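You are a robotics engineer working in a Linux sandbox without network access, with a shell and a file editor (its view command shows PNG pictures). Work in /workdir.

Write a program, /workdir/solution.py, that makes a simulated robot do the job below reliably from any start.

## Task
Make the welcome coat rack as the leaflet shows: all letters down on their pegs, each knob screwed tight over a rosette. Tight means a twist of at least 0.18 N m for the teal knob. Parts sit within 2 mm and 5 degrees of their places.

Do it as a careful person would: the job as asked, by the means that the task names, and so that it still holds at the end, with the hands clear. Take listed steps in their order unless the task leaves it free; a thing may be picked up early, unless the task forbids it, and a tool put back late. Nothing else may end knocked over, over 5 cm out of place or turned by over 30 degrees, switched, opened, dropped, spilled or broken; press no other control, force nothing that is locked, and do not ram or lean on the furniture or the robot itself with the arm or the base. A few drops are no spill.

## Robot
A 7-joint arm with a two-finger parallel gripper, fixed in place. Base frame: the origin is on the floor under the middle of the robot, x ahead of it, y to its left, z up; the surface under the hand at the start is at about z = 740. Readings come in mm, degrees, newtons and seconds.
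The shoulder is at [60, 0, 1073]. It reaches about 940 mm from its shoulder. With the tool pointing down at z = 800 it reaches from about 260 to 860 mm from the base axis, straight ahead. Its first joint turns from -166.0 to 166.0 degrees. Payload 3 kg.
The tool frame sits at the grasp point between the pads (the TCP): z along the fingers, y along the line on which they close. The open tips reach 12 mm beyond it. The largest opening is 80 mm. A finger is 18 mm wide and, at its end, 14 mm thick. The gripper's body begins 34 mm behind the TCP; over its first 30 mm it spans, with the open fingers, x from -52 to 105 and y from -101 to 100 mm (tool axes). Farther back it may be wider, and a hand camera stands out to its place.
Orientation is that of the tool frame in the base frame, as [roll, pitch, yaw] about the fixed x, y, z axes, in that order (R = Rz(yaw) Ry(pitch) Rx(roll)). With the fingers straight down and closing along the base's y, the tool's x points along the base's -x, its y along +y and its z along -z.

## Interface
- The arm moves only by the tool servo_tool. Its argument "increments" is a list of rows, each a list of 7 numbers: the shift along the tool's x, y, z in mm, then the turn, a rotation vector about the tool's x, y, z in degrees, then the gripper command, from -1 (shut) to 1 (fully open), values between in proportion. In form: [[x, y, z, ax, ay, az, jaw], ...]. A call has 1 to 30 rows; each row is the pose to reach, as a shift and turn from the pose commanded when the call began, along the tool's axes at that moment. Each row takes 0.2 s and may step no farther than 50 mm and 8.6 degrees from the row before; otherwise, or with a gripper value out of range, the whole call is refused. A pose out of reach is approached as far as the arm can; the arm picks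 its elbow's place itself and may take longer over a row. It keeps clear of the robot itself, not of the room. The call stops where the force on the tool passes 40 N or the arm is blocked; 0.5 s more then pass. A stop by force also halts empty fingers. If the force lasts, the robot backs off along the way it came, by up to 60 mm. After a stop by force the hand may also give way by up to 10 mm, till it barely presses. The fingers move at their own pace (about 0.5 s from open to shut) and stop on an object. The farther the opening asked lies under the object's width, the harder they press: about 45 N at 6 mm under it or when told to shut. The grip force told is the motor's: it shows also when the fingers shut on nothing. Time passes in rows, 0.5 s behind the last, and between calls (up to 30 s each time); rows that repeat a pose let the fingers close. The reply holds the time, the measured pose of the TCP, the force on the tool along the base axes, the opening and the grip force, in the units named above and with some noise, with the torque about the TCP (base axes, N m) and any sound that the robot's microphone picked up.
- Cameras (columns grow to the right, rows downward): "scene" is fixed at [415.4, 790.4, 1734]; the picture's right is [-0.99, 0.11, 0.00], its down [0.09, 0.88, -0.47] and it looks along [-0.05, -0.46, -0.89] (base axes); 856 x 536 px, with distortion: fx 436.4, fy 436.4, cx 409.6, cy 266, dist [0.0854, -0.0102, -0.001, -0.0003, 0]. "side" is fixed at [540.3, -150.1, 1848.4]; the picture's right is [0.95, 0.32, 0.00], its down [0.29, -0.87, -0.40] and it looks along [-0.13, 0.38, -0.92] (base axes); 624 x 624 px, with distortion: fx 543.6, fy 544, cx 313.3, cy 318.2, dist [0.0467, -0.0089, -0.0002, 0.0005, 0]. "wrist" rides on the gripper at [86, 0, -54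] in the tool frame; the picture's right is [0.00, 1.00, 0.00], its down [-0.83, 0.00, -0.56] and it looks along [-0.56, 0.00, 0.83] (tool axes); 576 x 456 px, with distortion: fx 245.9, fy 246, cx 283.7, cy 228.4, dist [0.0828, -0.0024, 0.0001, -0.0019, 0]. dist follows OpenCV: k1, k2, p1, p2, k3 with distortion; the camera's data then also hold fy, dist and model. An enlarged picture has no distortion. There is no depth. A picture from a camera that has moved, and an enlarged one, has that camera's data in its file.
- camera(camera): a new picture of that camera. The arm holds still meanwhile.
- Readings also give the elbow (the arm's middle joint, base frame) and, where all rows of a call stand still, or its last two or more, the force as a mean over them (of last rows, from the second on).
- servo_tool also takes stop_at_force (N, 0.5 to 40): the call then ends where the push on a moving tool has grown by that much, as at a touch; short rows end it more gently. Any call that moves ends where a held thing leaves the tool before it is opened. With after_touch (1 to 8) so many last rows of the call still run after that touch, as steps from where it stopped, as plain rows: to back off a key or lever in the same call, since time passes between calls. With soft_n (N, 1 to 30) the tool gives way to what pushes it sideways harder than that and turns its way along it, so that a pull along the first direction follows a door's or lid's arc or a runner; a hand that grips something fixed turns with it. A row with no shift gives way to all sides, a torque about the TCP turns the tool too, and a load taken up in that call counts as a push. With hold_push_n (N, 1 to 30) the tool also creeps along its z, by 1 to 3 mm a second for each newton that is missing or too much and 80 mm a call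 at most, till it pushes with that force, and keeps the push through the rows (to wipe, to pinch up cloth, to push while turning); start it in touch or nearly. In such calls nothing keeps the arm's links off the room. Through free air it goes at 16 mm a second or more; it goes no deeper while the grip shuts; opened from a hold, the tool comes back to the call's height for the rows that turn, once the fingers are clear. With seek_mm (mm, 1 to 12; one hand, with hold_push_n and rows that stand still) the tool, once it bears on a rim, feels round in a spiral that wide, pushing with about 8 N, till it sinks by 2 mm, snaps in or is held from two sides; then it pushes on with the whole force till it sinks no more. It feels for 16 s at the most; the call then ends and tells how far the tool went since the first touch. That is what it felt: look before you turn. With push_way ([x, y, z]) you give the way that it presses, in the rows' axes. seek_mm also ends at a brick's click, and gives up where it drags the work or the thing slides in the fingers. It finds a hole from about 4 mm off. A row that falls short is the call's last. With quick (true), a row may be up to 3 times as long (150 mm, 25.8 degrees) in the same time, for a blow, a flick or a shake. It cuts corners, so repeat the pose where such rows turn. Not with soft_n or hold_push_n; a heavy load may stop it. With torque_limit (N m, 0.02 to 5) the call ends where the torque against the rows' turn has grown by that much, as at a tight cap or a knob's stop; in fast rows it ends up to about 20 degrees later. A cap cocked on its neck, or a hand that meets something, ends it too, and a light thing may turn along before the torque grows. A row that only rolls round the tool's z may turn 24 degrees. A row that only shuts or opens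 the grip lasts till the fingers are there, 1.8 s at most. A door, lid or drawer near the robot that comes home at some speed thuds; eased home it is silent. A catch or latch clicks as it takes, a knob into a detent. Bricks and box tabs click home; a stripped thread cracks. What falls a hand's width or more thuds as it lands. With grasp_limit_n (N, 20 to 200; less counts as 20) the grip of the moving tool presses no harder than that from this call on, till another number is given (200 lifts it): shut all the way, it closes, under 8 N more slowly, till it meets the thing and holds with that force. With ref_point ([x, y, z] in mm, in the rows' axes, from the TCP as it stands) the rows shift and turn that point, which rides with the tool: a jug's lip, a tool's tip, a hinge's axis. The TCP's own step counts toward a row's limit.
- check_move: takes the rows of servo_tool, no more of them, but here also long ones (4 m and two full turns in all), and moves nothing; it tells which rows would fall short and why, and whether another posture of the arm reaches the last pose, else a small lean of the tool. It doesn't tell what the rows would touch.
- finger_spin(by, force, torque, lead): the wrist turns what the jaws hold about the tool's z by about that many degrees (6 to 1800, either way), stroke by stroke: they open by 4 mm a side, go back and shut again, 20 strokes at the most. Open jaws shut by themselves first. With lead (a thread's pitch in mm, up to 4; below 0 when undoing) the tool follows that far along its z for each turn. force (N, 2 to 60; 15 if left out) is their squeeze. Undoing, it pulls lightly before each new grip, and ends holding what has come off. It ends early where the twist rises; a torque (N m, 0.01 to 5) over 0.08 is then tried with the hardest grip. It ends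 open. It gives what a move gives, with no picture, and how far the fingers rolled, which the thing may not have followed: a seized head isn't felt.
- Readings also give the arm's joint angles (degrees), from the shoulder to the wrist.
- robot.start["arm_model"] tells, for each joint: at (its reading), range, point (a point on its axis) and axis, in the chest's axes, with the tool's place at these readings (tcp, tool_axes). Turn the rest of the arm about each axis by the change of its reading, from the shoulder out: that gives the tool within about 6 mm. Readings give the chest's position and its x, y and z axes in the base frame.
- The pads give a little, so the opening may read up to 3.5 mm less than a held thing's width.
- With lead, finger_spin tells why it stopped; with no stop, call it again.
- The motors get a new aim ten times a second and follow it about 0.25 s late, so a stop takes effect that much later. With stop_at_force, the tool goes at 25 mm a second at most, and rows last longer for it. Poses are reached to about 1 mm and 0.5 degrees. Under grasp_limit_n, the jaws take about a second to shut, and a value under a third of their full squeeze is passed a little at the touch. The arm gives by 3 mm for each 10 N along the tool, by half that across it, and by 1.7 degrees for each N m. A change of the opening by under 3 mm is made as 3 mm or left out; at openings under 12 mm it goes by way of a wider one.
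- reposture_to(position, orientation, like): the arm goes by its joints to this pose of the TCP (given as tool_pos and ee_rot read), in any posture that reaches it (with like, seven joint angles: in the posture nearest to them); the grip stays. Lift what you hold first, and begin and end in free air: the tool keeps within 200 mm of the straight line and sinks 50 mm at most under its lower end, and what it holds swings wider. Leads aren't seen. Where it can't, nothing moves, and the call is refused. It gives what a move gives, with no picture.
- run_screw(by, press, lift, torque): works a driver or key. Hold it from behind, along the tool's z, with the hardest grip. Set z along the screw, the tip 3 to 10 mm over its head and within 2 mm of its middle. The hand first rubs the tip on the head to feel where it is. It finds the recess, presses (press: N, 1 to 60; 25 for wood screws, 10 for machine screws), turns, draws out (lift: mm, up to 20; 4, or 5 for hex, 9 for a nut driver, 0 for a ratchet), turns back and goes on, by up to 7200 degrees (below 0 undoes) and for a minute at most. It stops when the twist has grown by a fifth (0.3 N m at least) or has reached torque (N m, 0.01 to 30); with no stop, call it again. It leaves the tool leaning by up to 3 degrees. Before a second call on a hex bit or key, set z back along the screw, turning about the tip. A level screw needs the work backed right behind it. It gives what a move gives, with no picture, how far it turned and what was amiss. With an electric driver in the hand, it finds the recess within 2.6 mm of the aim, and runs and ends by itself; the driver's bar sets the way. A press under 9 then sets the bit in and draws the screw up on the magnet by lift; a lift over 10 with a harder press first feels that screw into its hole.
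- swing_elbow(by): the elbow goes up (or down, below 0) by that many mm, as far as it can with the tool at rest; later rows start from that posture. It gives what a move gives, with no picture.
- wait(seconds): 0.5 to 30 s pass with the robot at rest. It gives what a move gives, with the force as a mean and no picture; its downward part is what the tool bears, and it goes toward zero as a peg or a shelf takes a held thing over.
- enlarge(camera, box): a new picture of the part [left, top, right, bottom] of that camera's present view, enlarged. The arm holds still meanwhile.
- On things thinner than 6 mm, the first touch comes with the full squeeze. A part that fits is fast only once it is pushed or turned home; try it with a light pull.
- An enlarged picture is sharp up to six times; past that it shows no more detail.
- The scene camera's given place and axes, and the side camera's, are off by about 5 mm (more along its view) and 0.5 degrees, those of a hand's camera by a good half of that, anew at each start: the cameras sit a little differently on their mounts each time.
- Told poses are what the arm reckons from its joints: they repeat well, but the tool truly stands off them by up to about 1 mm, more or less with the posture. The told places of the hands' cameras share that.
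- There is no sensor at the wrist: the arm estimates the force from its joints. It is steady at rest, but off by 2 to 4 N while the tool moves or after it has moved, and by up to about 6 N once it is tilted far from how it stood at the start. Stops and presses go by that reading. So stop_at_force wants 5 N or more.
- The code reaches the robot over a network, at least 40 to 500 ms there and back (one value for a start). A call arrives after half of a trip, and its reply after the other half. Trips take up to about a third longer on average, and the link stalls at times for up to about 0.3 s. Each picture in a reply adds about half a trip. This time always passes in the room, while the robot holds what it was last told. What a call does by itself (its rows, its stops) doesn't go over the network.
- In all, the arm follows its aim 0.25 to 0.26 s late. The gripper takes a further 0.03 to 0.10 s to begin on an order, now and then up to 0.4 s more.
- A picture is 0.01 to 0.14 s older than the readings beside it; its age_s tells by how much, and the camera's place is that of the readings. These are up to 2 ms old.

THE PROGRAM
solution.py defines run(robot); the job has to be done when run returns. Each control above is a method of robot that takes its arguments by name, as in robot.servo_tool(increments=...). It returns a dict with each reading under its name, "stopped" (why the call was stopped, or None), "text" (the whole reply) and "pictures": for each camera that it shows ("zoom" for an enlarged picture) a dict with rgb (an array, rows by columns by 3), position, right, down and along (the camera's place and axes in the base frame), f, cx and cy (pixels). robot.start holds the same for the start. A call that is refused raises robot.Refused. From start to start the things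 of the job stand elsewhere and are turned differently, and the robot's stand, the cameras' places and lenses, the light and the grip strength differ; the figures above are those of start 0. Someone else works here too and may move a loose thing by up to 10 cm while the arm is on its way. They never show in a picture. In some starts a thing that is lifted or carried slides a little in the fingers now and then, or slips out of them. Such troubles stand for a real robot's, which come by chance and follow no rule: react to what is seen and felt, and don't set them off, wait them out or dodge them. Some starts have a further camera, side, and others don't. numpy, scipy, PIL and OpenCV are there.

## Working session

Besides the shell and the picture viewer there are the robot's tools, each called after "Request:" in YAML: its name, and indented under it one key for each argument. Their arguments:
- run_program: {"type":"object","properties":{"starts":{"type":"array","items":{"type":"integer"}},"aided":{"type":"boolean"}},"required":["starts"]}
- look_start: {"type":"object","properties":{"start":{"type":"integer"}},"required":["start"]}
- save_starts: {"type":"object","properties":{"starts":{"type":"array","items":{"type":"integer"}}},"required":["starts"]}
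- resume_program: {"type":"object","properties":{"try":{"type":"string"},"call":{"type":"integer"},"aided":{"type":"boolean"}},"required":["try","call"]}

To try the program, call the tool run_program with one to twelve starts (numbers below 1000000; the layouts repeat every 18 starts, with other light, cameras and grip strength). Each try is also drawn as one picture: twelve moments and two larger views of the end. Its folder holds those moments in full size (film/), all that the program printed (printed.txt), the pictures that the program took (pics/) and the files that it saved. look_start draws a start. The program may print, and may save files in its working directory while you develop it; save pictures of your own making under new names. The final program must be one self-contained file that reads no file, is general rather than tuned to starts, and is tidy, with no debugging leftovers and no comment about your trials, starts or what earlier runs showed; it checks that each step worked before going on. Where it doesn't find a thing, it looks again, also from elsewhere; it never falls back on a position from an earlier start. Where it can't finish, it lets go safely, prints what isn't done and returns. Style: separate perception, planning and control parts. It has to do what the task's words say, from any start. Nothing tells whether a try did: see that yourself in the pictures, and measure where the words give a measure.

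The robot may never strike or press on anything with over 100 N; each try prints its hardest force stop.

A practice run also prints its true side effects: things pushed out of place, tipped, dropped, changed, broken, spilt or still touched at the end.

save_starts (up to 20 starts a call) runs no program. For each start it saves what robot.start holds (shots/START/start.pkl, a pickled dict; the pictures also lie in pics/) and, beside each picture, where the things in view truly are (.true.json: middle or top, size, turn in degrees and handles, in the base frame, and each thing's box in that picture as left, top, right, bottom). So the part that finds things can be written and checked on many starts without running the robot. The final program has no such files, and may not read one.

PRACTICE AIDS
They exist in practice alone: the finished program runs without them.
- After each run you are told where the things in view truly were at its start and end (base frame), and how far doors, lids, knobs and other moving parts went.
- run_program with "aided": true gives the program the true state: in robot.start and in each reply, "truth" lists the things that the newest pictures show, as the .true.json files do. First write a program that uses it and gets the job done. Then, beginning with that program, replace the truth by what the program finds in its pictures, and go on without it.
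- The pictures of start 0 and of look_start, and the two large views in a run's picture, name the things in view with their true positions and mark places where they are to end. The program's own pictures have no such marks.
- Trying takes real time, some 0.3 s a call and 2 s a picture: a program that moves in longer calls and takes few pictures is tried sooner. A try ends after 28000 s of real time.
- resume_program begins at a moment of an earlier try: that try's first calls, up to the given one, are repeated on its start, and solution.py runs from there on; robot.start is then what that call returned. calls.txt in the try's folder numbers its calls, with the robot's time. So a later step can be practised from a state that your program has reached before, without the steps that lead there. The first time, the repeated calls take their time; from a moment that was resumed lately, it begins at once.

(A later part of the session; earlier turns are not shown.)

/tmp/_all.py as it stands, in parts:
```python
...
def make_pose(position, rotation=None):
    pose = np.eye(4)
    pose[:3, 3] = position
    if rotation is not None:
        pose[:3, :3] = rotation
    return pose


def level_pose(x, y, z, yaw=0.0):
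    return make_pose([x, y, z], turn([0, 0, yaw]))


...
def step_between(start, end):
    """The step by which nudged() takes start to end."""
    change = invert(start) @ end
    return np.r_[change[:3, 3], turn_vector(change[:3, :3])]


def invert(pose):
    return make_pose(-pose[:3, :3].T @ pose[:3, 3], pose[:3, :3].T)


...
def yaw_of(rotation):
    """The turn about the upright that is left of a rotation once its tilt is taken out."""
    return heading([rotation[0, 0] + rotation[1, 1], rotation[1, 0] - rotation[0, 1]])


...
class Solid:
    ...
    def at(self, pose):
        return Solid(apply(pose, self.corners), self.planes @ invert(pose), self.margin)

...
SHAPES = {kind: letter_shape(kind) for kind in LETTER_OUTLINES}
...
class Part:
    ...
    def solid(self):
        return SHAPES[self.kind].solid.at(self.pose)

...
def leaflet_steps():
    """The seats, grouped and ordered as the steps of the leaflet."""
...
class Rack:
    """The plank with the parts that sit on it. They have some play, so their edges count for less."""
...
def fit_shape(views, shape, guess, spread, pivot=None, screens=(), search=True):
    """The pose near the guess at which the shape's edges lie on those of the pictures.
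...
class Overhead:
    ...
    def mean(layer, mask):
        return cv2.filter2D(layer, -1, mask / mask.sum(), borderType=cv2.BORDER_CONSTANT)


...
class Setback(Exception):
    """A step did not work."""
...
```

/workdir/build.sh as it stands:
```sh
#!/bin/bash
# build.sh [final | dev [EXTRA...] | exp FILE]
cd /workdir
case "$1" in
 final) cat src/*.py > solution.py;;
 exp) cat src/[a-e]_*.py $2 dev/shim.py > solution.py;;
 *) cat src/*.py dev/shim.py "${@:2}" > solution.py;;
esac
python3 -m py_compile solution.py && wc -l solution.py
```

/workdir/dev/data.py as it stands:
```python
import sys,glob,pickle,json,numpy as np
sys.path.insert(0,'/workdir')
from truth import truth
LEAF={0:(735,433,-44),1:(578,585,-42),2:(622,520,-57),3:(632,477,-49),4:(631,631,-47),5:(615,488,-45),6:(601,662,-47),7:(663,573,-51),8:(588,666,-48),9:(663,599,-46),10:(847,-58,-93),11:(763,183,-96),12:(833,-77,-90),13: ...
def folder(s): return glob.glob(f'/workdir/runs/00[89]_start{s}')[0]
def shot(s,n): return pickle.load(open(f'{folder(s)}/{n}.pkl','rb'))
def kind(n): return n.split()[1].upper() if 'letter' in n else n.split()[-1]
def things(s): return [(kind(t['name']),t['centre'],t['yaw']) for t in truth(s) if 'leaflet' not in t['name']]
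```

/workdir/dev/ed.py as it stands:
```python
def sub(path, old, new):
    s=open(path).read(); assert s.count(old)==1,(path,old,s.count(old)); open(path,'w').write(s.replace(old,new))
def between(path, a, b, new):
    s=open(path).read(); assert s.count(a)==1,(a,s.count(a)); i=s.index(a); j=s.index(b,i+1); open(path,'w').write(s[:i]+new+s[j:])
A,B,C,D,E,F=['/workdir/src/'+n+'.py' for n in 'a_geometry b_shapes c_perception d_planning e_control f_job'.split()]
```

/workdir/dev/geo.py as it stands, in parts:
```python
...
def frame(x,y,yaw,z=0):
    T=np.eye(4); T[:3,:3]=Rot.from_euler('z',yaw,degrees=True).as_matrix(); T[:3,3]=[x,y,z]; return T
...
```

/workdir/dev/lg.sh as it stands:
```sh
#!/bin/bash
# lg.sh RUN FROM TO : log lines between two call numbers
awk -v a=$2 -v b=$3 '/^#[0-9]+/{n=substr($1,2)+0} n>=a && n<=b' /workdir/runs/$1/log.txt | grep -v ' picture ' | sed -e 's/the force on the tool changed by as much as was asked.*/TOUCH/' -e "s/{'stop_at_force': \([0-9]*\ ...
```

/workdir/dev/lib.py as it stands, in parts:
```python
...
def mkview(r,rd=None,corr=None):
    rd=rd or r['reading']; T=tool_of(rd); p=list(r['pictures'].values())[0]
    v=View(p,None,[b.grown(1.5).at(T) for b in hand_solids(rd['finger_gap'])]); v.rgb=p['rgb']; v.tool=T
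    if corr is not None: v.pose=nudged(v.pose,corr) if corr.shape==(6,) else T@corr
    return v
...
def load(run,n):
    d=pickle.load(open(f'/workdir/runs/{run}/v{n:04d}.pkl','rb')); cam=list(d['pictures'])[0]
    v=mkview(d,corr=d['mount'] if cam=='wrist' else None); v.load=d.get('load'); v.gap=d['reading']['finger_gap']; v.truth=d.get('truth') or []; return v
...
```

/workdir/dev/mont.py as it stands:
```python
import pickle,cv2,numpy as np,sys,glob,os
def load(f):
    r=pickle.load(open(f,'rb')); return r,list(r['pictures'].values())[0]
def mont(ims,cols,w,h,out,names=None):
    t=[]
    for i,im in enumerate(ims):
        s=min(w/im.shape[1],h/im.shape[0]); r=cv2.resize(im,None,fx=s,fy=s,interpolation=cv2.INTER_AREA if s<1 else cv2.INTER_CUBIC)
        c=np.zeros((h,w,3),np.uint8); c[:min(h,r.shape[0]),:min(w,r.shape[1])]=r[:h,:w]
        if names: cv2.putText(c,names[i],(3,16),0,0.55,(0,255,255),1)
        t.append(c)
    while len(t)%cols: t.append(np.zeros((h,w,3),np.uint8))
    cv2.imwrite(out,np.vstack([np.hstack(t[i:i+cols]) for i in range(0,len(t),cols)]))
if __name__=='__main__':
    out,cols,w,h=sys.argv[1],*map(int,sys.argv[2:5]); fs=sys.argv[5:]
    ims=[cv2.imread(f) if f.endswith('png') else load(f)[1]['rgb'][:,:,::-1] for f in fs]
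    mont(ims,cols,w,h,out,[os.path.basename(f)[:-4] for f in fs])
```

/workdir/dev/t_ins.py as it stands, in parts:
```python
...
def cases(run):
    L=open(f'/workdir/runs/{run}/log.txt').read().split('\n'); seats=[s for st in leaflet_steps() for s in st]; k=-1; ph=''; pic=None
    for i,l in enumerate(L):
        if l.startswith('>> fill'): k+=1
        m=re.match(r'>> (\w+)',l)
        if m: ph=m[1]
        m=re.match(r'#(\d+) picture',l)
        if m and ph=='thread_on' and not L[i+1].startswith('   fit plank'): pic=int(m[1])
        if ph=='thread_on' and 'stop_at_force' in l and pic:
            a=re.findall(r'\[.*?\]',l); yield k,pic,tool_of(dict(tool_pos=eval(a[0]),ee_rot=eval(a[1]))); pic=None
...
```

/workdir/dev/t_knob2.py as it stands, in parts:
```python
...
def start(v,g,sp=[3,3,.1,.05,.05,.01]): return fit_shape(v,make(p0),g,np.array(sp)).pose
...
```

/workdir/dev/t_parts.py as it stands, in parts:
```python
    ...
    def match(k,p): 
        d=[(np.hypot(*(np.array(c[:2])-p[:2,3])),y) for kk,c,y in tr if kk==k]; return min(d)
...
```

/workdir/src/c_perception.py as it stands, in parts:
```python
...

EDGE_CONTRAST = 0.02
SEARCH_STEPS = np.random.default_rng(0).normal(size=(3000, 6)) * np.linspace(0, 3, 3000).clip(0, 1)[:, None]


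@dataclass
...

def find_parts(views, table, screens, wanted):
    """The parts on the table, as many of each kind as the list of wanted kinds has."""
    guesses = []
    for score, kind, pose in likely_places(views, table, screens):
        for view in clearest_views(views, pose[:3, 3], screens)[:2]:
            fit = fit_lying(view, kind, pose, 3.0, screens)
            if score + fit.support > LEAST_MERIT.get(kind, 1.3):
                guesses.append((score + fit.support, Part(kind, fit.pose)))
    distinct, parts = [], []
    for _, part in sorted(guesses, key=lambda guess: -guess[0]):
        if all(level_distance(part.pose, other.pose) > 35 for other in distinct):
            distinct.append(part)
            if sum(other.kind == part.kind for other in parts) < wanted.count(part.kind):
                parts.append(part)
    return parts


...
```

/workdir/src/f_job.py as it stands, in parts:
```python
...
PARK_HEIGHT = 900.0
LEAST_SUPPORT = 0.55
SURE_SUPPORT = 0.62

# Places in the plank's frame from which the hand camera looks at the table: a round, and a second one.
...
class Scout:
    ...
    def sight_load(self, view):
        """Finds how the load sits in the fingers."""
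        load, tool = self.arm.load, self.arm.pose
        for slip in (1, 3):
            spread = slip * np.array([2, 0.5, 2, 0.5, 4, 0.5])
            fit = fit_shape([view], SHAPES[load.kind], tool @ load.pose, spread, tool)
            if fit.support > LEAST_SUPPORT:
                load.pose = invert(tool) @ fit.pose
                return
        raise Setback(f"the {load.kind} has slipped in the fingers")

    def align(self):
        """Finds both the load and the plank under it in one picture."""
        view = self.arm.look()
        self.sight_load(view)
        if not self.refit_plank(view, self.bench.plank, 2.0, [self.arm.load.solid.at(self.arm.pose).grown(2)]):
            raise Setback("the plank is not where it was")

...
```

```bash
cd /workdir/dev && cat > t_held3.py <<'EOF'
from t_held2 import *
for kind in sys.argv[1]:
    rows=[]
    for c in [c for c in cases if c['kind']==kind and c['truth']['tilt']<6]:
        d=pickle.load(open(c['f'],'rb')); rd=dict(d['reading']); rd['finger_gap']+=4.5; v=mkview(d,rd,d['mount']); g=c['T']@c['pose']
        ty=c['truth']['yaw']; r=[]
        for fn in (cur,m1):
            f=fn(v,kind,g); r+=[(ty-yaw_of(f.pose)+90)%180-90,f.support,*step_between(g,f.pose)[:3]]
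        rows.append(r)
        if abs(r[5])>1.3 or abs(r[0])>1.3: print('   ',c['f'][14:],np.round([r[0],r[1],r[5],r[6]],2))
    R=np.array(rows)
    print(kind,'cur mean %.2f sd %.2f sup %.2f | m1 mean %.2f sd %.2f sup %.2f'%(R[:,0].mean(),R[:,0].std(),R[:,1].mean(),R[:,5].mean(),R[:,5].std(),R[:,6].mean()),'pos diff max',np.abs(R[:,2:5]-R[:,7:10]).max(0),'sd',(R[:,2:5]-R[:,7:10]).std(0))
EOF
(OMP_NUM_THREADS=1 python3 t_held3.py WEC > /tmp/o.txt &  OMP_NUM_THREADS=1 python3 t_held3.py LOM > /tmp/c.txt; wait); cat /tmp/o.txt /tmp/c.txt
```

```text
    024_start21/v0037.pkl [-1.42  0.74  0.25  0.79]
W cur mean 0.01 sd 0.32 sup 0.93 | m1 mean 0.05 sd 0.28 sup 0.93 pos diff max [0.1  0.35 0.03] sd [0.02 0.05 0.01]
E cur mean -0.01 sd 0.26 sup 0.91 | m1 mean -0.01 sd 0.27 sup 0.91 pos diff max [0.07 0.03 0.04] sd [0.01 0.01 0.01]
    025_start45/v0168.pkl [-1.01  0.8  -1.94  0.82]
    025_start45/v0184.pkl [2.66 0.8  1.03 0.85]
C cur mean 0.29 sd 0.49 sup 0.88 | m1 mean 0.38 sd 0.46 sup 0.88 pos diff max [0.25 0.07 0.19] sd [0.04 0.01 0.03]
    012_start2/v0083.pkl [0.95 0.9  1.82 0.92]
    012_start3/v0088.pkl [0.82 0.93 1.34 0.93]
    025_start38/v0114.pkl [0.98 0.82 1.36 0.81]
L cur mean 0.29 sd 0.34 sup 0.94 | m1 mean 0.50 sd 0.49 sup 0.94 pos diff max [0.28 0.09 0.12] sd [0.07 0.04 0.03]
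O cur mean 0.06 sd 0.29 sup 0.92 | m1 mean 0.07 sd 0.28 sup 0.93 pos diff max [0.05 0.02 0.03] sd [0.01 0.01 0.01]
M cur mean -0.01 sd 0.28 sup 0.90 | m1 mean -0.00 sd 0.28 sup 0.90 pos diff max [0.07 0.02 0.03] sd [0.02 0.01 0.01]
```

```bash
cd /workdir/dev && python3 - <<'EOF'
from ed import *
sub(C,'''def find_parts(views, table, screens, wanted):''','''ROLLING_KINDS = ("C", "O", "W")


def fit_held(view, part, tool):
    """The fit of a part in the fingers, given its pose in the tool frame. It may have slid there, and a
    letter that the pads do not square may also have rolled between them."""
    shape = SHAPES[part.kind]
    for slip in (1, 3):
        fit = fit_shape([view], shape, tool @ part.pose, slip * np.array([2, 0.5, 2, 0.5, 4, 0.5]), tool)
        if fit.support > LEAST_SUPPORT:
            break
    if part.kind not in ROLLING_KINDS:
        return fit
    spread = np.array([1, 0.5, 1, 0.5, 2, 2])
    fit = max((fit_shape([view], shape, fit.pose @ level_pose(0, 0, 0, yaw), spread, search=False)
               for yaw in range(-12, 13, 3)), key=lambda fit: fit.support)
    return fit_shape([view], shape, fit.pose, spread, search=False)


def find_parts(views, table, screens, wanted):''')
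sub(C,'''EDGE_CONTRAST = 0.02
''','''EDGE_CONTRAST = 0.02
LEAST_SUPPORT = 0.55
SURE_SUPPORT = 0.62
''')
sub(F,'''LEAST_SUPPORT = 0.55
SURE_SUPPORT = 0.62
''','')
between(F,'''        for slip in (1, 3):
''','''    def align(self):''','''        fit = fit_held(view, load, tool)
        if fit.support <= LEAST_SUPPORT:
            raise Setback(f"the {load.kind} has slipped in the fingers")
        load.pose = invert(tool) @ fit.pose

''')
EOF
cd /workdir && sed -n '/def sight_load/,/def is_seated/p' src/f_job.py && cat > solution.py <<'EOF'
def run(robot):
    print(robot.start["text"][:900])
EOF
```

```text
    def sight_load(self, view):
        """Finds how the load sits in the fingers."""
        load, tool = self.arm.load, self.arm.pose
        fit = fit_held(view, load, tool)
        if fit.support <= LEAST_SUPPORT:
            raise Setback(f"the {load.kind} has slipped in the fingers")
        load.pose = invert(tool) @ fit.pose

    def align(self):
        """Finds both the load and the plank under it in one picture."""
        view = self.arm.look()
        self.sight_load(view)
        if not self.refit_plank(view, self.bench.plank, 2.0, [self.arm.load.solid.at(self.arm.pose).grown(2)]):
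            raise Setback("the plank is not where it was")

    def is_seated(self, seat, goal, view):
```

Request:
resume_program:
  try: "029_start115"
  call: 93

```text
start 115: the program ran to its end; ended at 193 s after 0 calls; force stops 0; side effects: rack letter3 is still touched; rack plank is still touched; picture: runs/031_start115/film.png
truly, at the start (base frame, mm): blue plank middle [498.0, 373.0, 761.0], turned -39.0 degrees; wooden w letter middle [305.0, 602.0, 748.0], turned -34.0 degrees; wooden e letter middle [85.0, 602.0, 748.0], turned -106.0 degrees; wooden l letter middle [143.0, 492.0, 748.0], turned 138.0 degrees; wooden c letter middle [236.0, 710.0, 748.0], turned 179.0 degrees; wooden o letter middle [422.0, 757.0, 748.0], turned -131.0 degrees; wooden m letter middle [306.0, 343.0, 748.0], turned -36.0 degrees; wooden e letter middle [222.0, 568.0, 748.0], turned 19.0 degrees; gilt rosette middle [599.0, 59.0, 745.0], turned 169.0 degrees; gilt rosette middle [496.0, 139.0, 745.0], turned 146.0 degrees; gilt rosette middle [765.0, 222.0, 745.0], turned 75.0 degrees; teal knob middle [686.0, 12.0, 758.0], turned 88.0 degrees; teal knob middle [701.0, 111.0, 758.0], turned 88.0 degrees; teal knob middle [781.0, 325.0, 758.0], turned 25.0 degrees
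truly, at the end (base frame, mm): blue plank middle [494.0, 368.0, 762.0], turned -38.0 degrees; wooden w letter middle [385.0, 500.0, 770.0], turned -38.0 degrees; wooden e letter middle [85.0, 602.0, 748.0], turned -106.0 degrees; wooden l letter middle [474.0, 430.0, 770.0], turned -38.0 degrees; wooden c letter middle [514.0, 397.0, 770.0], turned -38.0 degrees; wooden o letter middle [422.0, 757.0, 748.0], turned -131.0 degrees; wooden m letter middle [306.0, 343.0, 748.0], turned -36.0 degrees; wooden e letter middle [436.0, 460.0, 770.0], turned -38.0 degrees; gilt rosette middle [599.0, 59.0, 745.0], turned 169.0 degrees; gilt rosette middle [496.0, 139.0, 745.0], turned 146.0 degrees; gilt rosette middle [765.0, 222.0, 745.0], turned 75.0 degrees; teal knob middle [686.0, 12.0, 758.0], turned 88.0 degrees; teal knob middle [701.0, 111.0, 758.0], turned 88.0 degrees; teal knob middle [781.0, 325.0, 758.0], turned 25.0 degrees; coat rack leaflet middle [663.0, 573.0, 873.0], turned -51.0 degrees
time: 192.8
tool_pos: [516.1, 395.9, 774.5]
ee_rot: [179.8, 0.2, -42.9]
ft_force: [7.5, -4.4, 9.9]
mean force: [0.14, 1.18, 7.72]
moment: [0.22, -0.43, -0.11]
finger_gap: 54.6
grip_force: 38.0
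joint angles: [26.2, 38.2, 14.2, 113.1, -17.0, 30.9, -84.9]
elbow: [283.0, 132.0, 1272.2]
joints allow a turn about the tool's z of: [250.0, -150.0]
the tool went since the first touch: [-4.6, -5.5, -3.4]
chest position: [-0.1, -0.1, 1073.1]
chest axes: [[1.0, 0.0, 0.0], [0.0, 1.0, 0.0003], [0.0, -0.0003, 1.0]]
```

```bash
cd /workdir && ./build.sh dev; cat runs/0[12]*_start*/log.txt | grep -o 'stopped.*' | sed -e 's/[-0-9.]\+/N/g' | cut -c1-150 | sort | uniq -c | sort -rn; grep -l -i 'passed\|40 N' runs/*/log.txt; echo; sed -n '240,339p' runs/029_start115/calls.txt | awk '{printf "%s:%.1f%s ", $1, $2-p, ($4=="camera"?"c":$4=="finger_spin"?"S":""); p=$2}'; echo; echo; sed -n '235,345p' runs/026_start101/calls.txt | awk '{printf "%s:%.1f%s ", $1, $2-p, ($4=="camera"?"c":$4=="finger_spin"?"S":""); p=$2}'
```

```text
1979 solution.py
    613 stopped in row N: the force on the tool changed by as much as was asked; the commanded pose now lies on the row's line, as far along as the tool got
    242 stopped: the twist at the wrist rose to the torque asked for
     32 stopped in row N: the held thing left the tool; the commanded pose is now the measured one
     16 stopped in row N: the arm was blocked (forearm on something outside); the commanded pose is now the measured one
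     10 stopped in row N: the arm was blocked; the commanded pose is now the measured one
     10 stopped in row N: it sank and bears again, or is held from two sides; the commanded pose is now the measured one
      3 stopped in row N: the force on the tool passed its limit at N N (the readings are from after the stop); the commanded pose is now the measured one
      1 stopped: the force on the tool passed its limit at N N (the readings are from after the stop); the commanded pose is now the measured one fingers roll
runs/012_start10/log.txt
runs/012_start11/log.txt
runs/015_start2/log.txt
runs/021_start6/log.txt
runs/024_start30/log.txt

240:452.7 241:0.2c 242:1.5 243:2.5 244:1.5 245:1.7 246:1.3 247:2.2 248:3.7 249:1.5 250:0.2c 251:1.7 252:1.4 253:1.3 254:1.3 255:3.1 256:53.0S 257:1.1 258:1.4 259:1.3 260:1.3 261:52.9S 262:1.1 263:53.4S 264:1.1 265:1.4 266:1.3 267:12.8S 268:12.6S 269:1.5 270:1.8 271:0.2c 272:2.1 273:3.1 274:1.3 275:1.1 276:0.2c 277:1.5 278:2.5 279:1.5 280:1.7 281:1.2 282:4.5 283:0.2c 284:1.8 285:1.3 286:1.3 287:3.1 288:53.0S 289:1.1 290:1.3 291:1.3 292:1.3 293:52.4S 294:1.1 295:1.3 296:1.3 297:1.3 298:53.2S 299:1.1 300:13.3S 301:12.6S 302:1.5 303:1.7 304:0.2c 305:4.0 306:1.7 307:1.1 308:0.2c 309:1.5 310:2.5 311:1.6 312:1.7 313:1.3 314:2.2 315:3.1 316:0.2c 317:1.9 318:1.3 319:1.3 320:2.9 321:51.5S 322:1.1 323:1.3 324:52.9S 325:1.1 326:1.4 327:53.0S 328:1.1 329:1.3 330:1.3 331:1.3 332:12.8S 333:12.5S 334:1.3 335:1.7 336:0.2c 337:2.2 338:1.7 339:1.4 

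235:488.1 236:0.4c 237:1.6 238:2.7 239:1.6 240:1.9 241:1.5 242:1.6 243:5.3 244:1.6 245:0.3c 246:2.0 247:3.0 248:52.3S 249:1.2 250:1.5 251:1.4 252:1.5 253:52.6S 254:1.3 255:52.7S 256:1.3 257:1.4 258:1.5 259:1.4 260:12.8S 261:12.5S 262:1.7 263:1.8 264:0.4c 265:4.3 266:1.4 267:1.3 268:0.3c 269:1.7 270:2.7 271:1.6 272:1.9 273:1.3 274:4.2 275:0.4c 276:2.0 277:2.7 278:52.2S 279:1.3 280:1.4 281:1.5 282:1.4 283:53.5S 284:1.2 285:1.5 286:1.4 287:52.9S 288:1.2 289:1.4 290:12.9S 291:13.3S 292:1.5 293:1.8 294:0.4c 295:6.1 296:1.8 297:1.3 298:0.3c 299:1.5 300:2.7 301:1.6 302:1.9 303:1.3 304:1.4 305:0.4c 306:1.4 307:3.1 308:2.2 309:1.5 310:1.9 311:2.4 312:2.6 313:6.8 314:1.1 315:1.8 316:0.4c 317:1.5 318:2.6 319:1.7 320:1.8 321:1.4 322:3.6 323:0.4c 324:1.8 325:1.4 326:2.5 327:52.1S 328:1.3 329:1.4 330:52.6S 331:1.2 332:1.5 333:54.9S 334:1.3 335:1.5 336:1.4 337:1.5 338:12.8S 339:12.6S 340:1.7 341:1.8 342:0.4c 343:1.8 344:1.9 345:1.1 
```

```bash
cd /workdir && for r in 021_start6 024_start30 015_start2; do n=$(grep 'passed its limit' runs/$r/log.txt | head -1 | sed 's/^#\([0-9]*\).*/\1/'); echo "== $r $n"; dev/lg.sh $r $((n-4)) $((n+2)) 330; done; grep -l 'forearm on' runs/*/log.txt; grep -l 'was blocked;' runs/*/log.txt;  grep -h 'finge n0' runs/028_start17/log.txt | cut -c1-420
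```

```text
== 021_start6 670
#666 t1799.9 finge n0 {'by': 720 'lead': 1.0 'torque': 0.26} [479.5 340.9 799.3] [-180.0 -0.3 -144.1] F [0.3 0.5 0.4] gap 53.7 j [42 27 -3 128 3 26 1] fingers rolled: 720.0 strokes: 6
#667 t1801.0 n2  [479.7 341.2 802.2] [-180.0 -0.3 -144.1] F [1.9 2.1 -1.5] gap 53.7 j [42 26 -3 128 3 26 1]
#668 t1802.4 n3  [478.7 341.1 801.6] [179.9 0.4 -144.1] F [-0.3 -1.1 1.2] gap 53.7 j [42 26 -3 129 3 25 1]
#669 t1803.8 n3  [479.1 341.3 801.9] [180.0 -0.3 -144.1] F [-0.2 -0.2 0.1] gap 53.7 j [42 26 -3 128 3 26 1]
#670 t1807.5 finge n0 {'by': 720 'lead': 1.0 'torque': 0.26} [478.3 340.4 802.2] [-180.0 -0.3 -148.6] F [-3.3 -2.7 1.6] gap 34.9 j [43 26 -4 128 4 26 5] stopped: the force on the tool passed its limit at 40 N (the readings are from after the stop) fingers rolled: 1.0 strokes: 1
!! SETBACK the force on the tool passed its limit at 40 N (the readings are from after the stop)
>> recover 
#671 t1809.5 n3  [478.4 340.4 802.3] [179.9 -0.4 -148.3] F [0.6 0.8 -0.1] gap 47.8 j [43 26 -3 128 4 26 5]
#672 t1811.2 n5  [478.9 340.9 843.6] [179.9 -0.4 -148.3] F [-0.3 0.2 0.4] gap 47.8 j [43 20 -4 129 3 31 6]
>> park 
== 024_start30 235
#231 t560.7 n2  [587.2 -57.2 795.1] [179.9 -0.5 -90.3] F [-0.3 -1.2 1.0] gap 54.6 j [-40 31 30 128 -34 29 -72]
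#232 t562.3 n3  [587.9 -57.5 795.2] [179.5 -0.2 -90.3] F [-0.5 -1.4 0.2] gap 54.6 j [-40 31 31 128 -33 29 -73]
#233 t563.9 n3  [587.3 -56.9 795.2] [179.8 -0.4 -90.0] F [-1.0 -1.6 0.2] gap 54.6 j [-40 31 30 128 -34 29 -72]
#234 t565.4 n3  [587.3 -57.0 795.4] [179.7 -0.4 -90.5] F [-0.7 -0.9 -0.3] gap 54.6 j [-40 31 30 128 -34 29 -72]
#235 t569.7 n21 f10 [587.5 -57.2 778.1] [179.7 -0.4 -90.5] F [-1.0 -1.5 -0.8] gap 54.6 j [-38 33 28 128 -36 27 -71] stopped in row 17: the force on the tool passed its limit at 40 N (the readings are from after the stop)
#236 t571.5 n3  [587.5 -57.2 778.0] [179.7 -0.4 -90.5] F [-1.0 -1.6 -0.7] gap 67.6 j [-38 33 28 128 -36 27 -71]
#237 t573.5 n5  [587.6 -57.2 819.6] [179.7 -0.4 -90.5] F [-1.5 -0.3 -0.4] gap 67.6 j [-42 28 33 129 -30 31 -74]
== 015_start2 124
#120 t200.9 n3  [390.3 404.1 795.4] [179.4 0.0 -45.2] F [2.8 0.6 -0.3] gap 54.8 j [33 26 16 131 -17 25 -72]
#121 t202.1 n3  [390.4 404.2 795.6] [179.4 0.0 -45.2] F [1.7 -0.7 -1.5] gap 54.8 j [33 26 16 131 -17 25 -72]
#122 t203.3 n3  [390.8 402.9 796.4] [179.4 0.0 -45.7] F [1.8 0.7 -0.4] gap 54.8 j [33 26 16 131 -17 25 -72]
#123 t208.0 n22 f10 [390.7 403.7 778.1] [179.9 -0.3 -45.5] F [0.7 0.3 0.6] gap 54.8 j [34 29 14 131 -19 22 -70] stopped in row 20: TOUCH
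#124 t208.9 n3  [390.6 403.7 778.2] [179.9 -0.3 -45.6] F [1.6 0.4 1.0] gap 58.8 j [34 29 14 131 -19 22 -70] stopped in row 1: the force on the tool passed its limit at 40 N (the readings are from after the stop)
#125 t210.5 n5  [389.9 403.8 819.7] [-180.0 -0.3 -45.5] F [1.3 0.3 0.2] gap 68.0 j [32 23 18 132 -16 27 -72]
   fit plank 0.99/329 [ 0.07  0.05 -0.22  0.05  0.04  0.1 ] at [365.94 378.41 761.92]
   fit C 0.99/177 [ 0.28 -0.1   0.18  0.54  0.32  0.11] at [390.88 402.82 761.78]
>> fill O (56.5 35.0 0.0)
>> approach 
runs/012_start11/log.txt
runs/012_start11/log.txt
#241 t467.7 finge n0 {'by': 720, 'lead': 1.0, 'torque': 0.26} [328.3, 462.8, 805.0] [179.4, 0.1, -125.9] F [1.8, -0.9, 1.0] gap 53.8 j [54, 25, 5, 130, -4, 25, 8] fingers rolled: 720.0 strokes: 6
#243 t521.2 finge n0 {'by': 720, 'lead': 1.0, 'torque': 0.26} [328.5, 462.6, 800.9] [180.0, -0.8, -126.0] F [-0.2, -1.0, 0.7] gap 53.8 j [54, 26, 5, 129, -5, 26, 9] fingers rolled: 720.0 strokes: 6
#248 t580.0 finge n0 {'by': 720, 'lead': 1.0, 'torque': 0.26} [328.9, 462.6, 801.1] [-180.0, 0.0, -126.9] F [1.4, -1.2, -0.1] gap 53.8 j [58, 26, 2, 130, -2, 25, 8] fingers rolled: 720.0 strokes: 6
#253 t597.6 finge n0 {'by': 720, 'lead': 1.0, 'torque': 0.26} [329.1, 463.1, 802.0] [180.0, 0.0, -128.1] F [-0.4, -0.6, 0.1] gap 53.8 j [57, 26, 2, 129, -2, 25, 10] fingers rolled: 1.0 strokes: 2 stopped: the twist at the wrist rose to the torque asked for
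#254 t609.9 finge n0 {'by': 90, 'lead': 1.0, 'torque': 0.26} [329.2, 463.2, 802.0] [180.0, 0.0, -128.7] F [-0.1, -0.6, 0.7] gap 53.8 j [57, 26, 2, 129, -2, 25, 10] fingers rolled: 1.0 strokes: 2 stopped: the twist at the wrist rose to the torque asked for
#274 t700.7 finge n0 {'by': 720, 'lead': 1.0, 'torque': 0.26} [433.6, 358.6, 803.7] [-178.6, -1.3, -135.5] F [-0.3, -1.5, 0.0] gap 53.8 j [45, 24, -1, 132, -2, 26, 2] fingers rolled: 720.0 strokes: 6
#276 t754.5 finge n0 {'by': 720, 'lead': 1.0, 'torque': 0.26} [431.4, 359.3, 801.0] [-179.0, 0.4, -135.9] F [0.6, -1.0, -0.9] gap 53.8 j [44, 24, 0, 134, -3, 22, 2] fingers rolled: 720.0 strokes: 6
#281 t812.4 finge n0 {'by': 720, 'lead': 1.0, 'torque': 0.26} [431.5, 360.0, 800.7] [179.5, 0.2, -136.8] F [0.2, -0.8, -0.2] gap 53.0 j [44, 24, 0, 133, 1, 23, 0] fingers rolled: 720.0 strokes: 6
#284 t827.3 finge n0 {'by': 720, 'lead': 1.0, 'torque': 0.26} [431.8, 360.0, 801.8] [179.9, 0.1, -143.3] F [-0.4, -1.4, -1.0] gap 53.8 j [45, 24, -1, 133, 1, 23, 6] fingers rolled: 2.0 strokes: 2 stopped: the twist at the wrist rose to the torque asked for
#285 t840.1 finge n0 {'by': 90, 'lead': 1.0, 'torque': 0.26} [432.0, 360.1, 801.8] [179.9, 0.1, -146.6] F [-0.6, -0.3, -1.3] gap 53.8 j [46, 24, -1, 133, 2, 23, 10] fingers rolled: 1.0 strokes: 2 stopped: the twist at the wrist rose to the torque asked for
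#304 t920.1 finge n0 {'by': 720, 'lead': 1.0, 'torque': 0.26} [533.4, 256.0, 804.7] [179.1, -0.5, -145.4] F [1.5, -1.1, 0.0] gap 53.4 j [32, 26, -3, 129, 5, 26, -10] fingers rolled: 720.0 strokes: 6
#307 t975.5 finge n0 {'by': 720, 'lead': 1.0, 'torque': 0.26} [533.9, 256.6, 801.3] [179.8, -0.1, -146.0] F [0.6, -1.1, 0.1] gap 54.2 j [23, 26, 5, 129, -5, 26, -2] fingers rolled: 720.0 strokes: 6
#312 t1032.6 finge n0 {'by': 720, 'lead': 1.0, 'torque': 0.26} [533.1, 256.6, 800.0] [-179.4, -0.4, -146.3] F [0.1, -0.8, -1.4] gap 54.2 j [22, 26, 6, 128, -8, 26, 1] fingers rolled: 720.0 strokes: 6
#315 t1047.8 finge n0 {'by': 720, 'lead': 1.0, 'torque': 0.26} [534.2, 257.1, 802.2] [-180.0, -0.2, -155.5] F [0.3, -0.9, 0.8] gap 54.2 j [23, 26, 5, 128, -5, 26, 8] fingers rolled: 1.0 strokes: 2 stopped: the twist at the wrist rose to the torque asked for
#316 t1060.3 finge n0 {'by': 90, 'lead': 1.0, 'torque': 0.26} [534.3, 257.3, 802.2] [-180.0, -0.2, -156.6] F [0.4, -1.9, -0.4] gap 53.8 j [23, 26, 5, 128, -5, 26, 9] fingers rolled: 1.0 strokes: 2 stopped: the twist at the wrist rose to the torque asked for
```

Request:
run_program:
  starts: [115,117,108]
  aided: true

```text
start 115: the program ran to its end; ended at 1248 s after 391 calls; force stops 0; side effects: none; picture: runs/032_start115/film.png
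truly, at the start (base frame, mm): blue plank middle [498.0, 373.0, 761.0], turned -39.0 degrees; wooden w letter middle [305.0, 602.0, 748.0], turned -34.0 degrees; wooden e letter middle [85.0, 602.0, 748.0], turned -106.0 degrees; wooden l letter middle [143.0, 492.0, 748.0], turned 138.0 degrees; wooden c letter middle [236.0, 710.0, 748.0], turned 179.0 degrees; wooden o letter middle [422.0, 757.0, 748.0], turned -131.0 degrees; wooden m letter middle [306.0, 343.0, 748.0], turned -36.0 degrees; wooden e letter middle [222.0, 568.0, 748.0], turned 19.0 degrees; gilt rosette middle [599.0, 59.0, 745.0], turned 169.0 degrees; gilt rosette middle [496.0, 139.0, 745.0], turned 146.0 degrees; gilt rosette middle [765.0, 222.0, 745.0], turned 75.0 degrees; teal knob middle [686.0, 12.0, 758.0], turned 88.0 degrees; teal knob middle [701.0, 111.0, 758.0], turned 88.0 degrees; teal knob middle [781.0, 325.0, 758.0], turned 25.0 degrees
truly, at the end (base frame, mm): blue plank middle [499.0, 371.0, 761.0], turned -39.0 degrees; wooden w letter middle [391.0, 506.0, 770.0], turned -39.0 degrees; wooden e letter middle [442.0, 465.0, 770.0], turned -39.0 degrees; wooden l letter middle [479.0, 434.0, 770.0], turned -39.0 degrees; wooden c letter middle [520.0, 401.0, 770.0], turned -39.0 degrees; wooden o letter middle [565.0, 363.0, 770.0], turned 141.0 degrees; wooden m letter middle [617.0, 321.0, 770.0], turned -39.0 degrees; wooden e letter middle [663.0, 283.0, 770.0], turned -40.0 degrees; gilt rosette middle [586.0, 248.0, 767.0], turned 111.0 degrees; gilt rosette middle [361.0, 433.0, 767.0], turned 81.0 degrees; gilt rosette middle [473.0, 341.0, 767.0], turned -39.0 degrees; teal knob middle [473.0, 341.0, 790.0], turned 151.0 degrees; teal knob middle [361.0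, 432.0, 790.0], turned 121.0 degrees; teal knob middle [585.0, 249.0, 790.0], turned 76.0 degrees; coat rack leaflet middle [663.0, 573.0, 873.0], turned -51.0 degrees
#55 thread_on: stopped in row 3: the held thing left the tool; the commanded pose is 
#248 thread_on: stopped in row 13: the held thing left the tool; the commanded pose is
The coat rack is finished.

start 117: the program ran to its end; ended at 1268 s after 390 calls; force stops 0; side effects: none; picture: runs/032_start117/film.png
truly, at the start (base frame, mm): blue plank middle [444.0, 399.0, 761.0], turned -48.0 degrees; wooden w letter middle [245.0, 720.0, 748.0], turned -58.0 degrees; wooden e letter middle [180.0, 460.0, 748.0], turned -76.0 degrees; wooden l letter middle [169.0, 657.0, 748.0], turned 114.0 degrees; wooden c letter middle [408.0, 779.0, 748.0], turned -180.0 degrees; wooden o letter middle [218.0, 593.0, 748.0], turned 168.0 degrees; wooden m letter middle [238.0, 393.0, 748.0], turned 113.0 degrees; wooden e letter middle [330.0, 684.0, 748.0], turned 141.0 degrees; gilt rosette middle [698.0, 45.0, 745.0], turned 153.0 degrees; gilt rosette middle [760.0, 286.0, 745.0], turned 42.0 degrees; gilt rosette middle [848.0, 203.0, 745.0], turned -90.0 degrees; teal knob middle [689.0, 337.0, 758.0], turned 141.0 degrees; teal knob middle [645.0, 124.0, 758.0], turned 138.0 degrees; teal knob middle [574.0, 482.0, 758.0], turned 165.0 degrees
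truly, at the end (base frame, mm): blue plank middle [444.0, 396.0, 761.0], turned -48.0 degrees; wooden w letter middle [357.0, 545.0, 770.0], turned -48.0 degrees; wooden e letter middle [401.0, 497.0, 770.0], turned -48.0 degrees; wooden l letter middle [434.0, 461.0, 770.0], turned -48.0 degrees; wooden c letter middle [469.0, 422.0, 770.0], turned -47.0 degrees; wooden o letter middle [509.0, 378.0, 770.0], turned 132.0 degrees; wooden m letter middle [554.0, 329.0, 770.0], turned -48.0 degrees; wooden e letter middle [594.0, 285.0, 770.0], turned -48.0 degrees; gilt rosette middle [317.0, 476.0, 767.0], turned -77.0 degrees; gilt rosette middle [414.0, 368.0, 767.0], turned 73.0 degrees; gilt rosette middle [512.0, 261.0, 767.0], turned -48.0 degrees; teal knob middle [414.0, 369.0, 790.0], turned 161.0 degrees; teal knob middle [316.0, 476.0, 790.0], turned -175.0 degrees; teal knob middle [512.0, 262.0, 790.0], turned 156.0 degrees; coat rack leaflet middle [663.0, 599.0, 873.0], turned -45.0 degrees
#53 carry_out: stopped in row 5: the held thing left the tool; the commanded pose is 
#352 carry_out: the knob is not down in its place
The coat rack is finished.

start 108: the program ran to its end; ended at 1055 s after 353 calls; force stops 0; side effects: none; picture: runs/032_start108/film.png
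truly, at the start (base frame, mm): blue plank middle [539.0, 233.0, 761.0], turned -46.0 degrees; wooden w letter middle [303.0, 451.0, 748.0], turned -145.0 degrees; wooden e letter middle [268.0, 285.0, 748.0], turned -66.0 degrees; wooden l letter middle [145.0, 416.0, 748.0], turned 177.0 degrees; wooden c letter middle [487.0, 605.0, 748.0], turned -171.0 degrees; wooden o letter middle [191.0, 491.0, 748.0], turned -34.0 degrees; wooden m letter middle [468.0, 733.0, 748.0], turned -65.0 degrees; wooden e letter middle [313.0, 619.0, 748.0], turned -48.0 degrees; gilt rosette middle [573.0, 7.0, 745.0], turned -103.0 degrees; gilt rosette middle [804.0, 66.0, 745.0], turned 119.0 degrees; gilt rosette middle [632.0, -79.0, 745.0], turned 172.0 degrees; teal knob middle [883.0, 38.0, 758.0], turned 143.0 degrees; teal knob middle [695.0, -12.0, 758.0], turned -174.0 degrees; teal knob middle [876.0, -37.0, 758.0], turned 138.0 degrees
truly, at the end (base frame, mm): blue plank middle [538.0, 232.0, 761.0], turned -46.0 degrees; wooden w letter middle [447.0, 378.0, 770.0], turned -46.0 degrees; wooden e letter middle [691.0, 125.0, 770.0], turned -46.0 degrees; wooden l letter middle [526.0, 297.0, 770.0], turned -46.0 degrees; wooden c letter middle [562.0, 258.0, 770.0], turned -46.0 degrees; wooden o letter middle [603.0, 216.0, 770.0], turned -46.0 degrees; wooden m letter middle [649.0, 168.0, 770.0], turned -46.0 degrees; wooden e letter middle [492.0, 332.0, 770.0], turned -46.0 degrees; gilt rosette middle [609.0, 100.0, 767.0], turned -106.0 degrees; gilt rosette middle [509.0, 204.0, 767.0], turned 135.0 degrees; gilt rosette middle [408.0, 309.0, 767.0], turned 134.0 degrees; teal knob middle [509.0, 204.0, 790.0], turned 10.0 degrees; teal knob middle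 [408.0, 309.0, 790.0], turned -154.0 degrees; teal knob middle [609.0, 100.0, 790.0], turned 173.0 degrees; coat rack leaflet middle [735.0, 432.0, 873.0], turned -44.0 degrees
The coat rack is finished.
```

```bash
cd /workdir; dev/lg.sh 032_start117 346 353 200; dev/lg.sh 032_start117 374 390 170; for s in 115 117 108; do echo == $s; grep seek_mm runs/032_start$s/log.txt | cut -c1-250; done; grep -n -B3 'is not down' runs/027_start107/log.txt | cut -c1-170
```

```text
#346 t1088.6 n3  [511.3 263.3 800.8] [-179.8 0.0 -148.2] F [1.4 0.5 1.9] gap 53.9 j [28 24 2 132 -3 24 1]
#347 t1090.0 n3  [512.3 263.0 801.6] [179.8 -0.3 -148.7] F [0.2 1.3 1.6] gap 53.9 j [27 24 3 132 -2 24 1]
#348 t1148.2 finge n0 {'by': 720 'lead': 1.0 'torque': 0.26} [512.1 262.6 799.9] [179.1 -0.1 -148.1] F [-0.1 -0.3 0.0] gap 53.9 j [27 25 2 132 0 24 -2] fingers rolled: 683.0 strokes: 7 stopped: the tw
#349 t1160.2 finge n0 {'by': 90 'lead': 1.0 'torque': 0.26} [512.4 262.8 799.6] [179.3 0.0 -150.7] F [2.0 0.3 0.5] gap 53.9 j [28 25 2 132 0 24 1] fingers rolled: 1.0 strokes: 2 stopped: the twist at 
#350 t1161.7 n3  [512.4 262.8 799.6] [179.3 0.0 -150.7] F [1.9 0.3 0.5] gap 48.0 j [28 25 2 132 0 24 1]
#351 t1163.5 n5  [512.5 262.3 842.1] [179.3 0.0 -150.7] F [0.8 1.6 -0.9] gap 48.0 j [28 18 2 133 0 29 0]
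   fit plank 0.79/378 [-2.13  2.79 -3.03 -0.22 -0.68 -0.7 ] at [444.41 401.04 758.72]
   fit knob 0.92/172 [ 3.45 -1.46  1.11 -0.42  0.3  -1.6 ] at [511.75 262.29 771.73]
!! SETBACK the knob is not down in its place
>> recover 
>> park 
#353 t1165.5 n3  [513.0 262.0 899.5] [179.3 0.0 -150.7] F [1.7 1.5 -0.1] gap 48.0 j [27 11 3 133 0 36 0]
#374 t1215.7 n19  [512.4 262.5 864.9] [179.9 0.0 15.5] F [1.3 0.7 0.4] gap 79.9 j [2 18 27 133 -15 33 -155]
#375 t1216.9 n2  [512.4 262.5 864.9] [179.9 0.0 14.9] F [0.9 -0.3 0.1] gap 79.9 j [2 17 27 133 -15 33 -154]
   stray knob 0.87/423 [512.35 262.42 789.97] tilt 0.2 yaw 6
>> approach 
#377 t1225.0 n4  [512.9 262.3 865.7] [-179.8 0.4 -4.7] F [0.9 0.3 0.5] gap 48.0 j [5 17 24 132 -12 33 -137]
#378 t1226.2 n2  [511.8 261.9 840.6] [-179.6 0.1 -4.3] F [-0.3 0.1 0.2] gap 48.0 j [6 20 23 133 -15 29 -135]
   fit knob 0.94/140 [-0.17  0.02  0.06  0.    0.01  0.  ] at [512.16 262.47 771.53]
>> carry_out knob seat cost 2.3 from [512. 262. 799. 325.   0.   0.] to [513. 264. 800. 182.  -0.  -0.] width 36.1
#380 t1227.8 n2  [512.4 263.0 828.9] [-179.7 0.1 -4.3] F [0.8 -0.2 1.8] gap 48.0 j [6 22 22 132 -17 28 -134]
#381 t1230.4 n9 f10 [512.7 261.8 798.8] [179.9 -0.1 -4.6] F [1.6 -0.7 1.2] gap 48.0 j [9 26 19 131 -20 25 -131]
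#382 t1232.0 n3  [512.6 261.9 798.9] [-180.0 -0.1 -4.6] F [1.8 -1.0 0.7] gap 35.0 j [9 26 19 131 -20 25 -131]
>> screw_tight 
#383 t1244.3 finge n0 {'by': 720 'lead': 1.0 'torque': 0.26} [513.0 261.3 798.9] [180.0 0.0 -5.8] F [0.9 0.9 1.0] gap 54.1 j [8 26 19 131 -20 25 -130] fingers rolled: 1.0
#384 t1256.8 finge n0 {'by': 90 'lead': 1.0 'torque': 0.26} [513.1 261.1 798.8] [-180.0 -0.1 -12.2] F [2.4 1.0 1.9] gap 53.9 j [9 26 18 131 -20 25 -124] fingers rolled: 2
#385 t1258.3 n3  [513.1 261.1 798.8] [-180.0 -0.1 -12.2] F [2.5 1.0 1.8] gap 48.0 j [9 26 18 131 -20 25 -124]
#386 t1260.1 n5  [512.8 260.8 840.9] [-180.0 0.0 -12.2] F [1.6 -0.9 1.4] gap 48.0 j [6 20 22 133 -16 30 -127]
   fit plank 0.97/493 [ 1.18 -2.03 -0.27 -0.56  0.04 -0.19] at [444.15 396.01 762.29]
   fit knob 0.93/172 [-0.3   0.47 -0.47  0.07  0.38 -0.01] at [512.12 261.11 771.92]
>> withdraw 
>> park 
#388 t1262.1 n3  [513.3 261.3 899.8] [-180.0 -0.1 -12.2] F [1.2 -0.4 2.1] gap 48.0 j [4 12 26 133 -9 37 -131]
#389 t1263.8 n5  [384.8 342.0 900.3] [179.9 0.0 4.3] F [3.1 0.0 0.0] gap 48.0 j [10 5 36 143 -5 34 -134]
#390 t1268.1 repos n0  [385.4 342.2 900.0] [-180.0 -0.2 -133.6] F [-0.2 -0.8 0.3] gap 48.0 j [44 4 3 142 0 34 0]
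== 115
== 117
== 108
486-#333 picture {'camera': 'wrist'}
487-   fit plank 0.77/383 [ 0.22 -1.78  1.75  0.25  0.96  0.41] at [456.39 387.88 764.57]
488-   fit knob 0.93/170 [-2.07  0.13  0.63 -0.16  0.05  1.1 ] at [529.78 257.86 772.92]
489:!! SETBACK the knob is not down in its place
```

```bash
cd /workdir/dev && cat > t_refit.py <<'EOF'
from lib import *
import re
cases=[]
for lg in sorted(glob.glob('/workdir/runs/02[578]_start*/log.txt')+glob.glob('/workdir/runs/032_start*/log.txt')):
    armed=False
    for l in open(lg):
        if l.startswith('>> screw_tight'): armed=True
        m=re.match(r'#(\d+) picture',l)
        if m and armed: cases.append((lg.split('/')[-2],int(m[1]))); armed=False
seats=[s for st in leaflet_steps() for s in st]
def one(v,rack,g,d,sc): return fit_shape([v],rack,g,np.array([d,d,1.5,.2,.2,d/5]),screens=sc)
def cur(v,rack,g,sc): return one(v,rack,g,2,sc)
def twice(v,rack,g,sc): return one(v,rack,one(v,rack,g,2,sc).pose,2,sc)
def best(v,rack,g,sc):
    f=one(v,rack,g,2,sc)
    if f.support<.9: f=max(f,one(v,rack,g,5,sc),one(v,rack,f.pose,2,sc),key=lambda f:f.support)
    return f
def lev(v,rack,g,sc):
    f=one(v,rack,g,2,sc)
    if f.support<.9:
        flat=fit_shape([v],rack,g,np.array([4,4,.1,.02,.02,1]),screens=sc)
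        f=max(f,one(v,rack,flat.pose,1,sc),key=lambda f:f.support)
    return f
def d4(v,rack,g,sc): return one(v,rack,g,4,sc)
M=dict(cur=cur,twice=twice,best=best,lev=lev,d4=d4); res={}
rng=np.random.default_rng(int(sys.argv[1]))
for run,n in cases[int(sys.argv[1])::2]:
    d=pickle.load(open(f'/workdir/runs/{run}/v{n:04d}.pkl','rb')); rd=dict(d['reading']); rd['finger_gap']+=4.5; v=mkview(d,rd,d['mount']); b=d['bench']
    rack=Rack([s for s,f in zip(seats,b['filled']) if f]); seat=seats[b['filled'].index(False)]
    for p in (0,3,6):
        a=rng.uniform(0,6.3); g=b['plank']@level_pose(p*np.cos(a),p*np.sin(a),0,rng.normal()*p/6)
        sc=[SHAPES['knob'].solid.at(g@make_pose(seat.place))]
        for m,fn in M.items():
            f=fn(v,rack,g,sc); place=f.pose@make_pose(seat.place)
            k=fit_shape([v],SHAPES['knob'],place,np.array([1,1,1.5,.5,.5,.5]))
            res.setdefault((m,p),[]).append((f.support,np.linalg.norm(step_between(place,k.pose)[:3])))
for m in M: print(m,' | '.join(f'{p}: n{len(e)} sup {e[:,0].min():.2f} low {(e[:,0]<.88).sum()} miss {np.median(e[:,1]):.2f} >2 {(e[:,1]>2).sum()}' for (mm,p),e in ((k,np.array(x)) for k,x in res.items()) if mm==m))
EOF
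(OMP_NUM_THREADS=1 python3 t_refit.py 0 > /tmp/o.txt &  OMP_NUM_THREADS=1 python3 t_refit.py 1 > /tmp/c.txt; wait); cat /tmp/o.txt /tmp/c.txt
```

```text
cur 0: n27 sup 0.77 low 1 miss 0.36 >2 0 | 3: n27 sup 0.70 low 2 miss 0.37 >2 3 | 6: n27 sup 0.45 low 4 miss 0.39 >2 4
twice 0: n27 sup 0.88 low 1 miss 0.39 >2 1 | 3: n27 sup 0.85 low 1 miss 0.39 >2 3 | 6: n27 sup 0.51 low 3 miss 0.40 >2 5
best 0: n27 sup 0.88 low 1 miss 0.36 >2 1 | 3: n27 sup 0.85 low 1 miss 0.37 >2 3 | 6: n27 sup 0.51 low 3 miss 0.39 >2 5
lev 0: n27 sup 0.77 low 1 miss 0.36 >2 0 | 3: n27 sup 0.70 low 2 miss 0.37 >2 3 | 6: n27 sup 0.48 low 3 miss 0.39 >2 4
d4 0: n27 sup 0.72 low 1 miss 0.36 >2 1 | 3: n27 sup 0.73 low 2 miss 0.38 >2 3 | 6: n27 sup 0.60 low 4 miss 0.37 >2 5
cur 0: n26 sup 0.79 low 1 miss 0.37 >2 1 | 3: n26 sup 0.71 low 1 miss 0.41 >2 3 | 6: n26 sup 0.45 low 2 miss 0.39 >2 4
twice 0: n26 sup 0.57 low 1 miss 0.39 >2 1 | 3: n26 sup 0.55 low 1 miss 0.39 >2 3 | 6: n26 sup 0.48 low 1 miss 0.40 >2 3
best 0: n26 sup 0.94 low 0 miss 0.36 >2 0 | 3: n26 sup 0.71 low 1 miss 0.41 >2 3 | 6: n26 sup 0.61 low 1 miss 0.39 >2 4
lev 0: n26 sup 0.94 low 0 miss 0.37 >2 0 | 3: n26 sup 0.90 low 0 miss 0.41 >2 3 | 6: n26 sup 0.88 low 0 miss 0.39 >2 3
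d4 0: n26 sup 0.89 low 0 miss 0.37 >2 1 | 3: n26 sup 0.77 low 1 miss 0.41 >2 3 | 6: n26 sup 0.44 low 1 miss 0.40 >2 4
```

```bash
cd /workdir && ./build.sh final && cp solution.py dev/final_v3.py && awk 'length>120' solution.py | wc -l; grep -n -i -E 'open\(|pickle|truth|trial|debug' solution.py; diff dev/final_v2.py solution.py
```

```text
1908 solution.py
0
540a541,542
> LEAST_SUPPORT = 0.55
> SURE_SUPPORT = 0.62
814a817,835
> ROLLING_KINDS = ("C", "O", "W")
> 
> 
> def fit_held(view, part, tool):
>     """The fit of a part in the fingers, given its pose in the tool frame. It may have slid there, and a
>     letter that the pads do not square may also have rolled between them."""
>     shape = SHAPES[part.kind]
>     for slip in (1, 3):
>         fit = fit_shape([view], shape, tool @ part.pose, slip * np.array([2, 0.5, 2, 0.5, 4, 0.5]), tool)
>         if fit.support > LEAST_SUPPORT:
>             break
>     if part.kind not in ROLLING_KINDS:
>         return fit
>     spread = np.array([1, 0.5, 1, 0.5, 2, 2])
>     fit = max((fit_shape([view], shape, fit.pose @ level_pose(0, 0, 0, yaw), spread, search=False)
>                for yaw in range(-12, 13, 3)), key=lambda fit: fit.support)
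>     return fit_shape([view], shape, fit.pose, spread, search=False)
> 
> 
1469,1470d1489
< LEAST_SUPPORT = 0.55
< SURE_SUPPORT = 0.62
1627,1633c1646,1649
<         for slip in (1, 3):
<             spread = slip * np.array([2, 0.5, 2, 0.5, 4, 0.5])
<             fit = fit_shape([view], SHAPES[load.kind], tool @ load.pose, spread, tool)
<             if fit.support > LEAST_SUPPORT:
<                 load.pose = invert(tool) @ fit.pose
<                 return
<         raise Setback(f"the {load.kind} has slipped in the fingers")
---
>         fit = fit_held(view, load, tool)
>         if fit.support <= LEAST_SUPPORT:
>             raise Setback(f"the {load.kind} has slipped in the fingers")
>         load.pose = invert(tool) @ fit.pose
```

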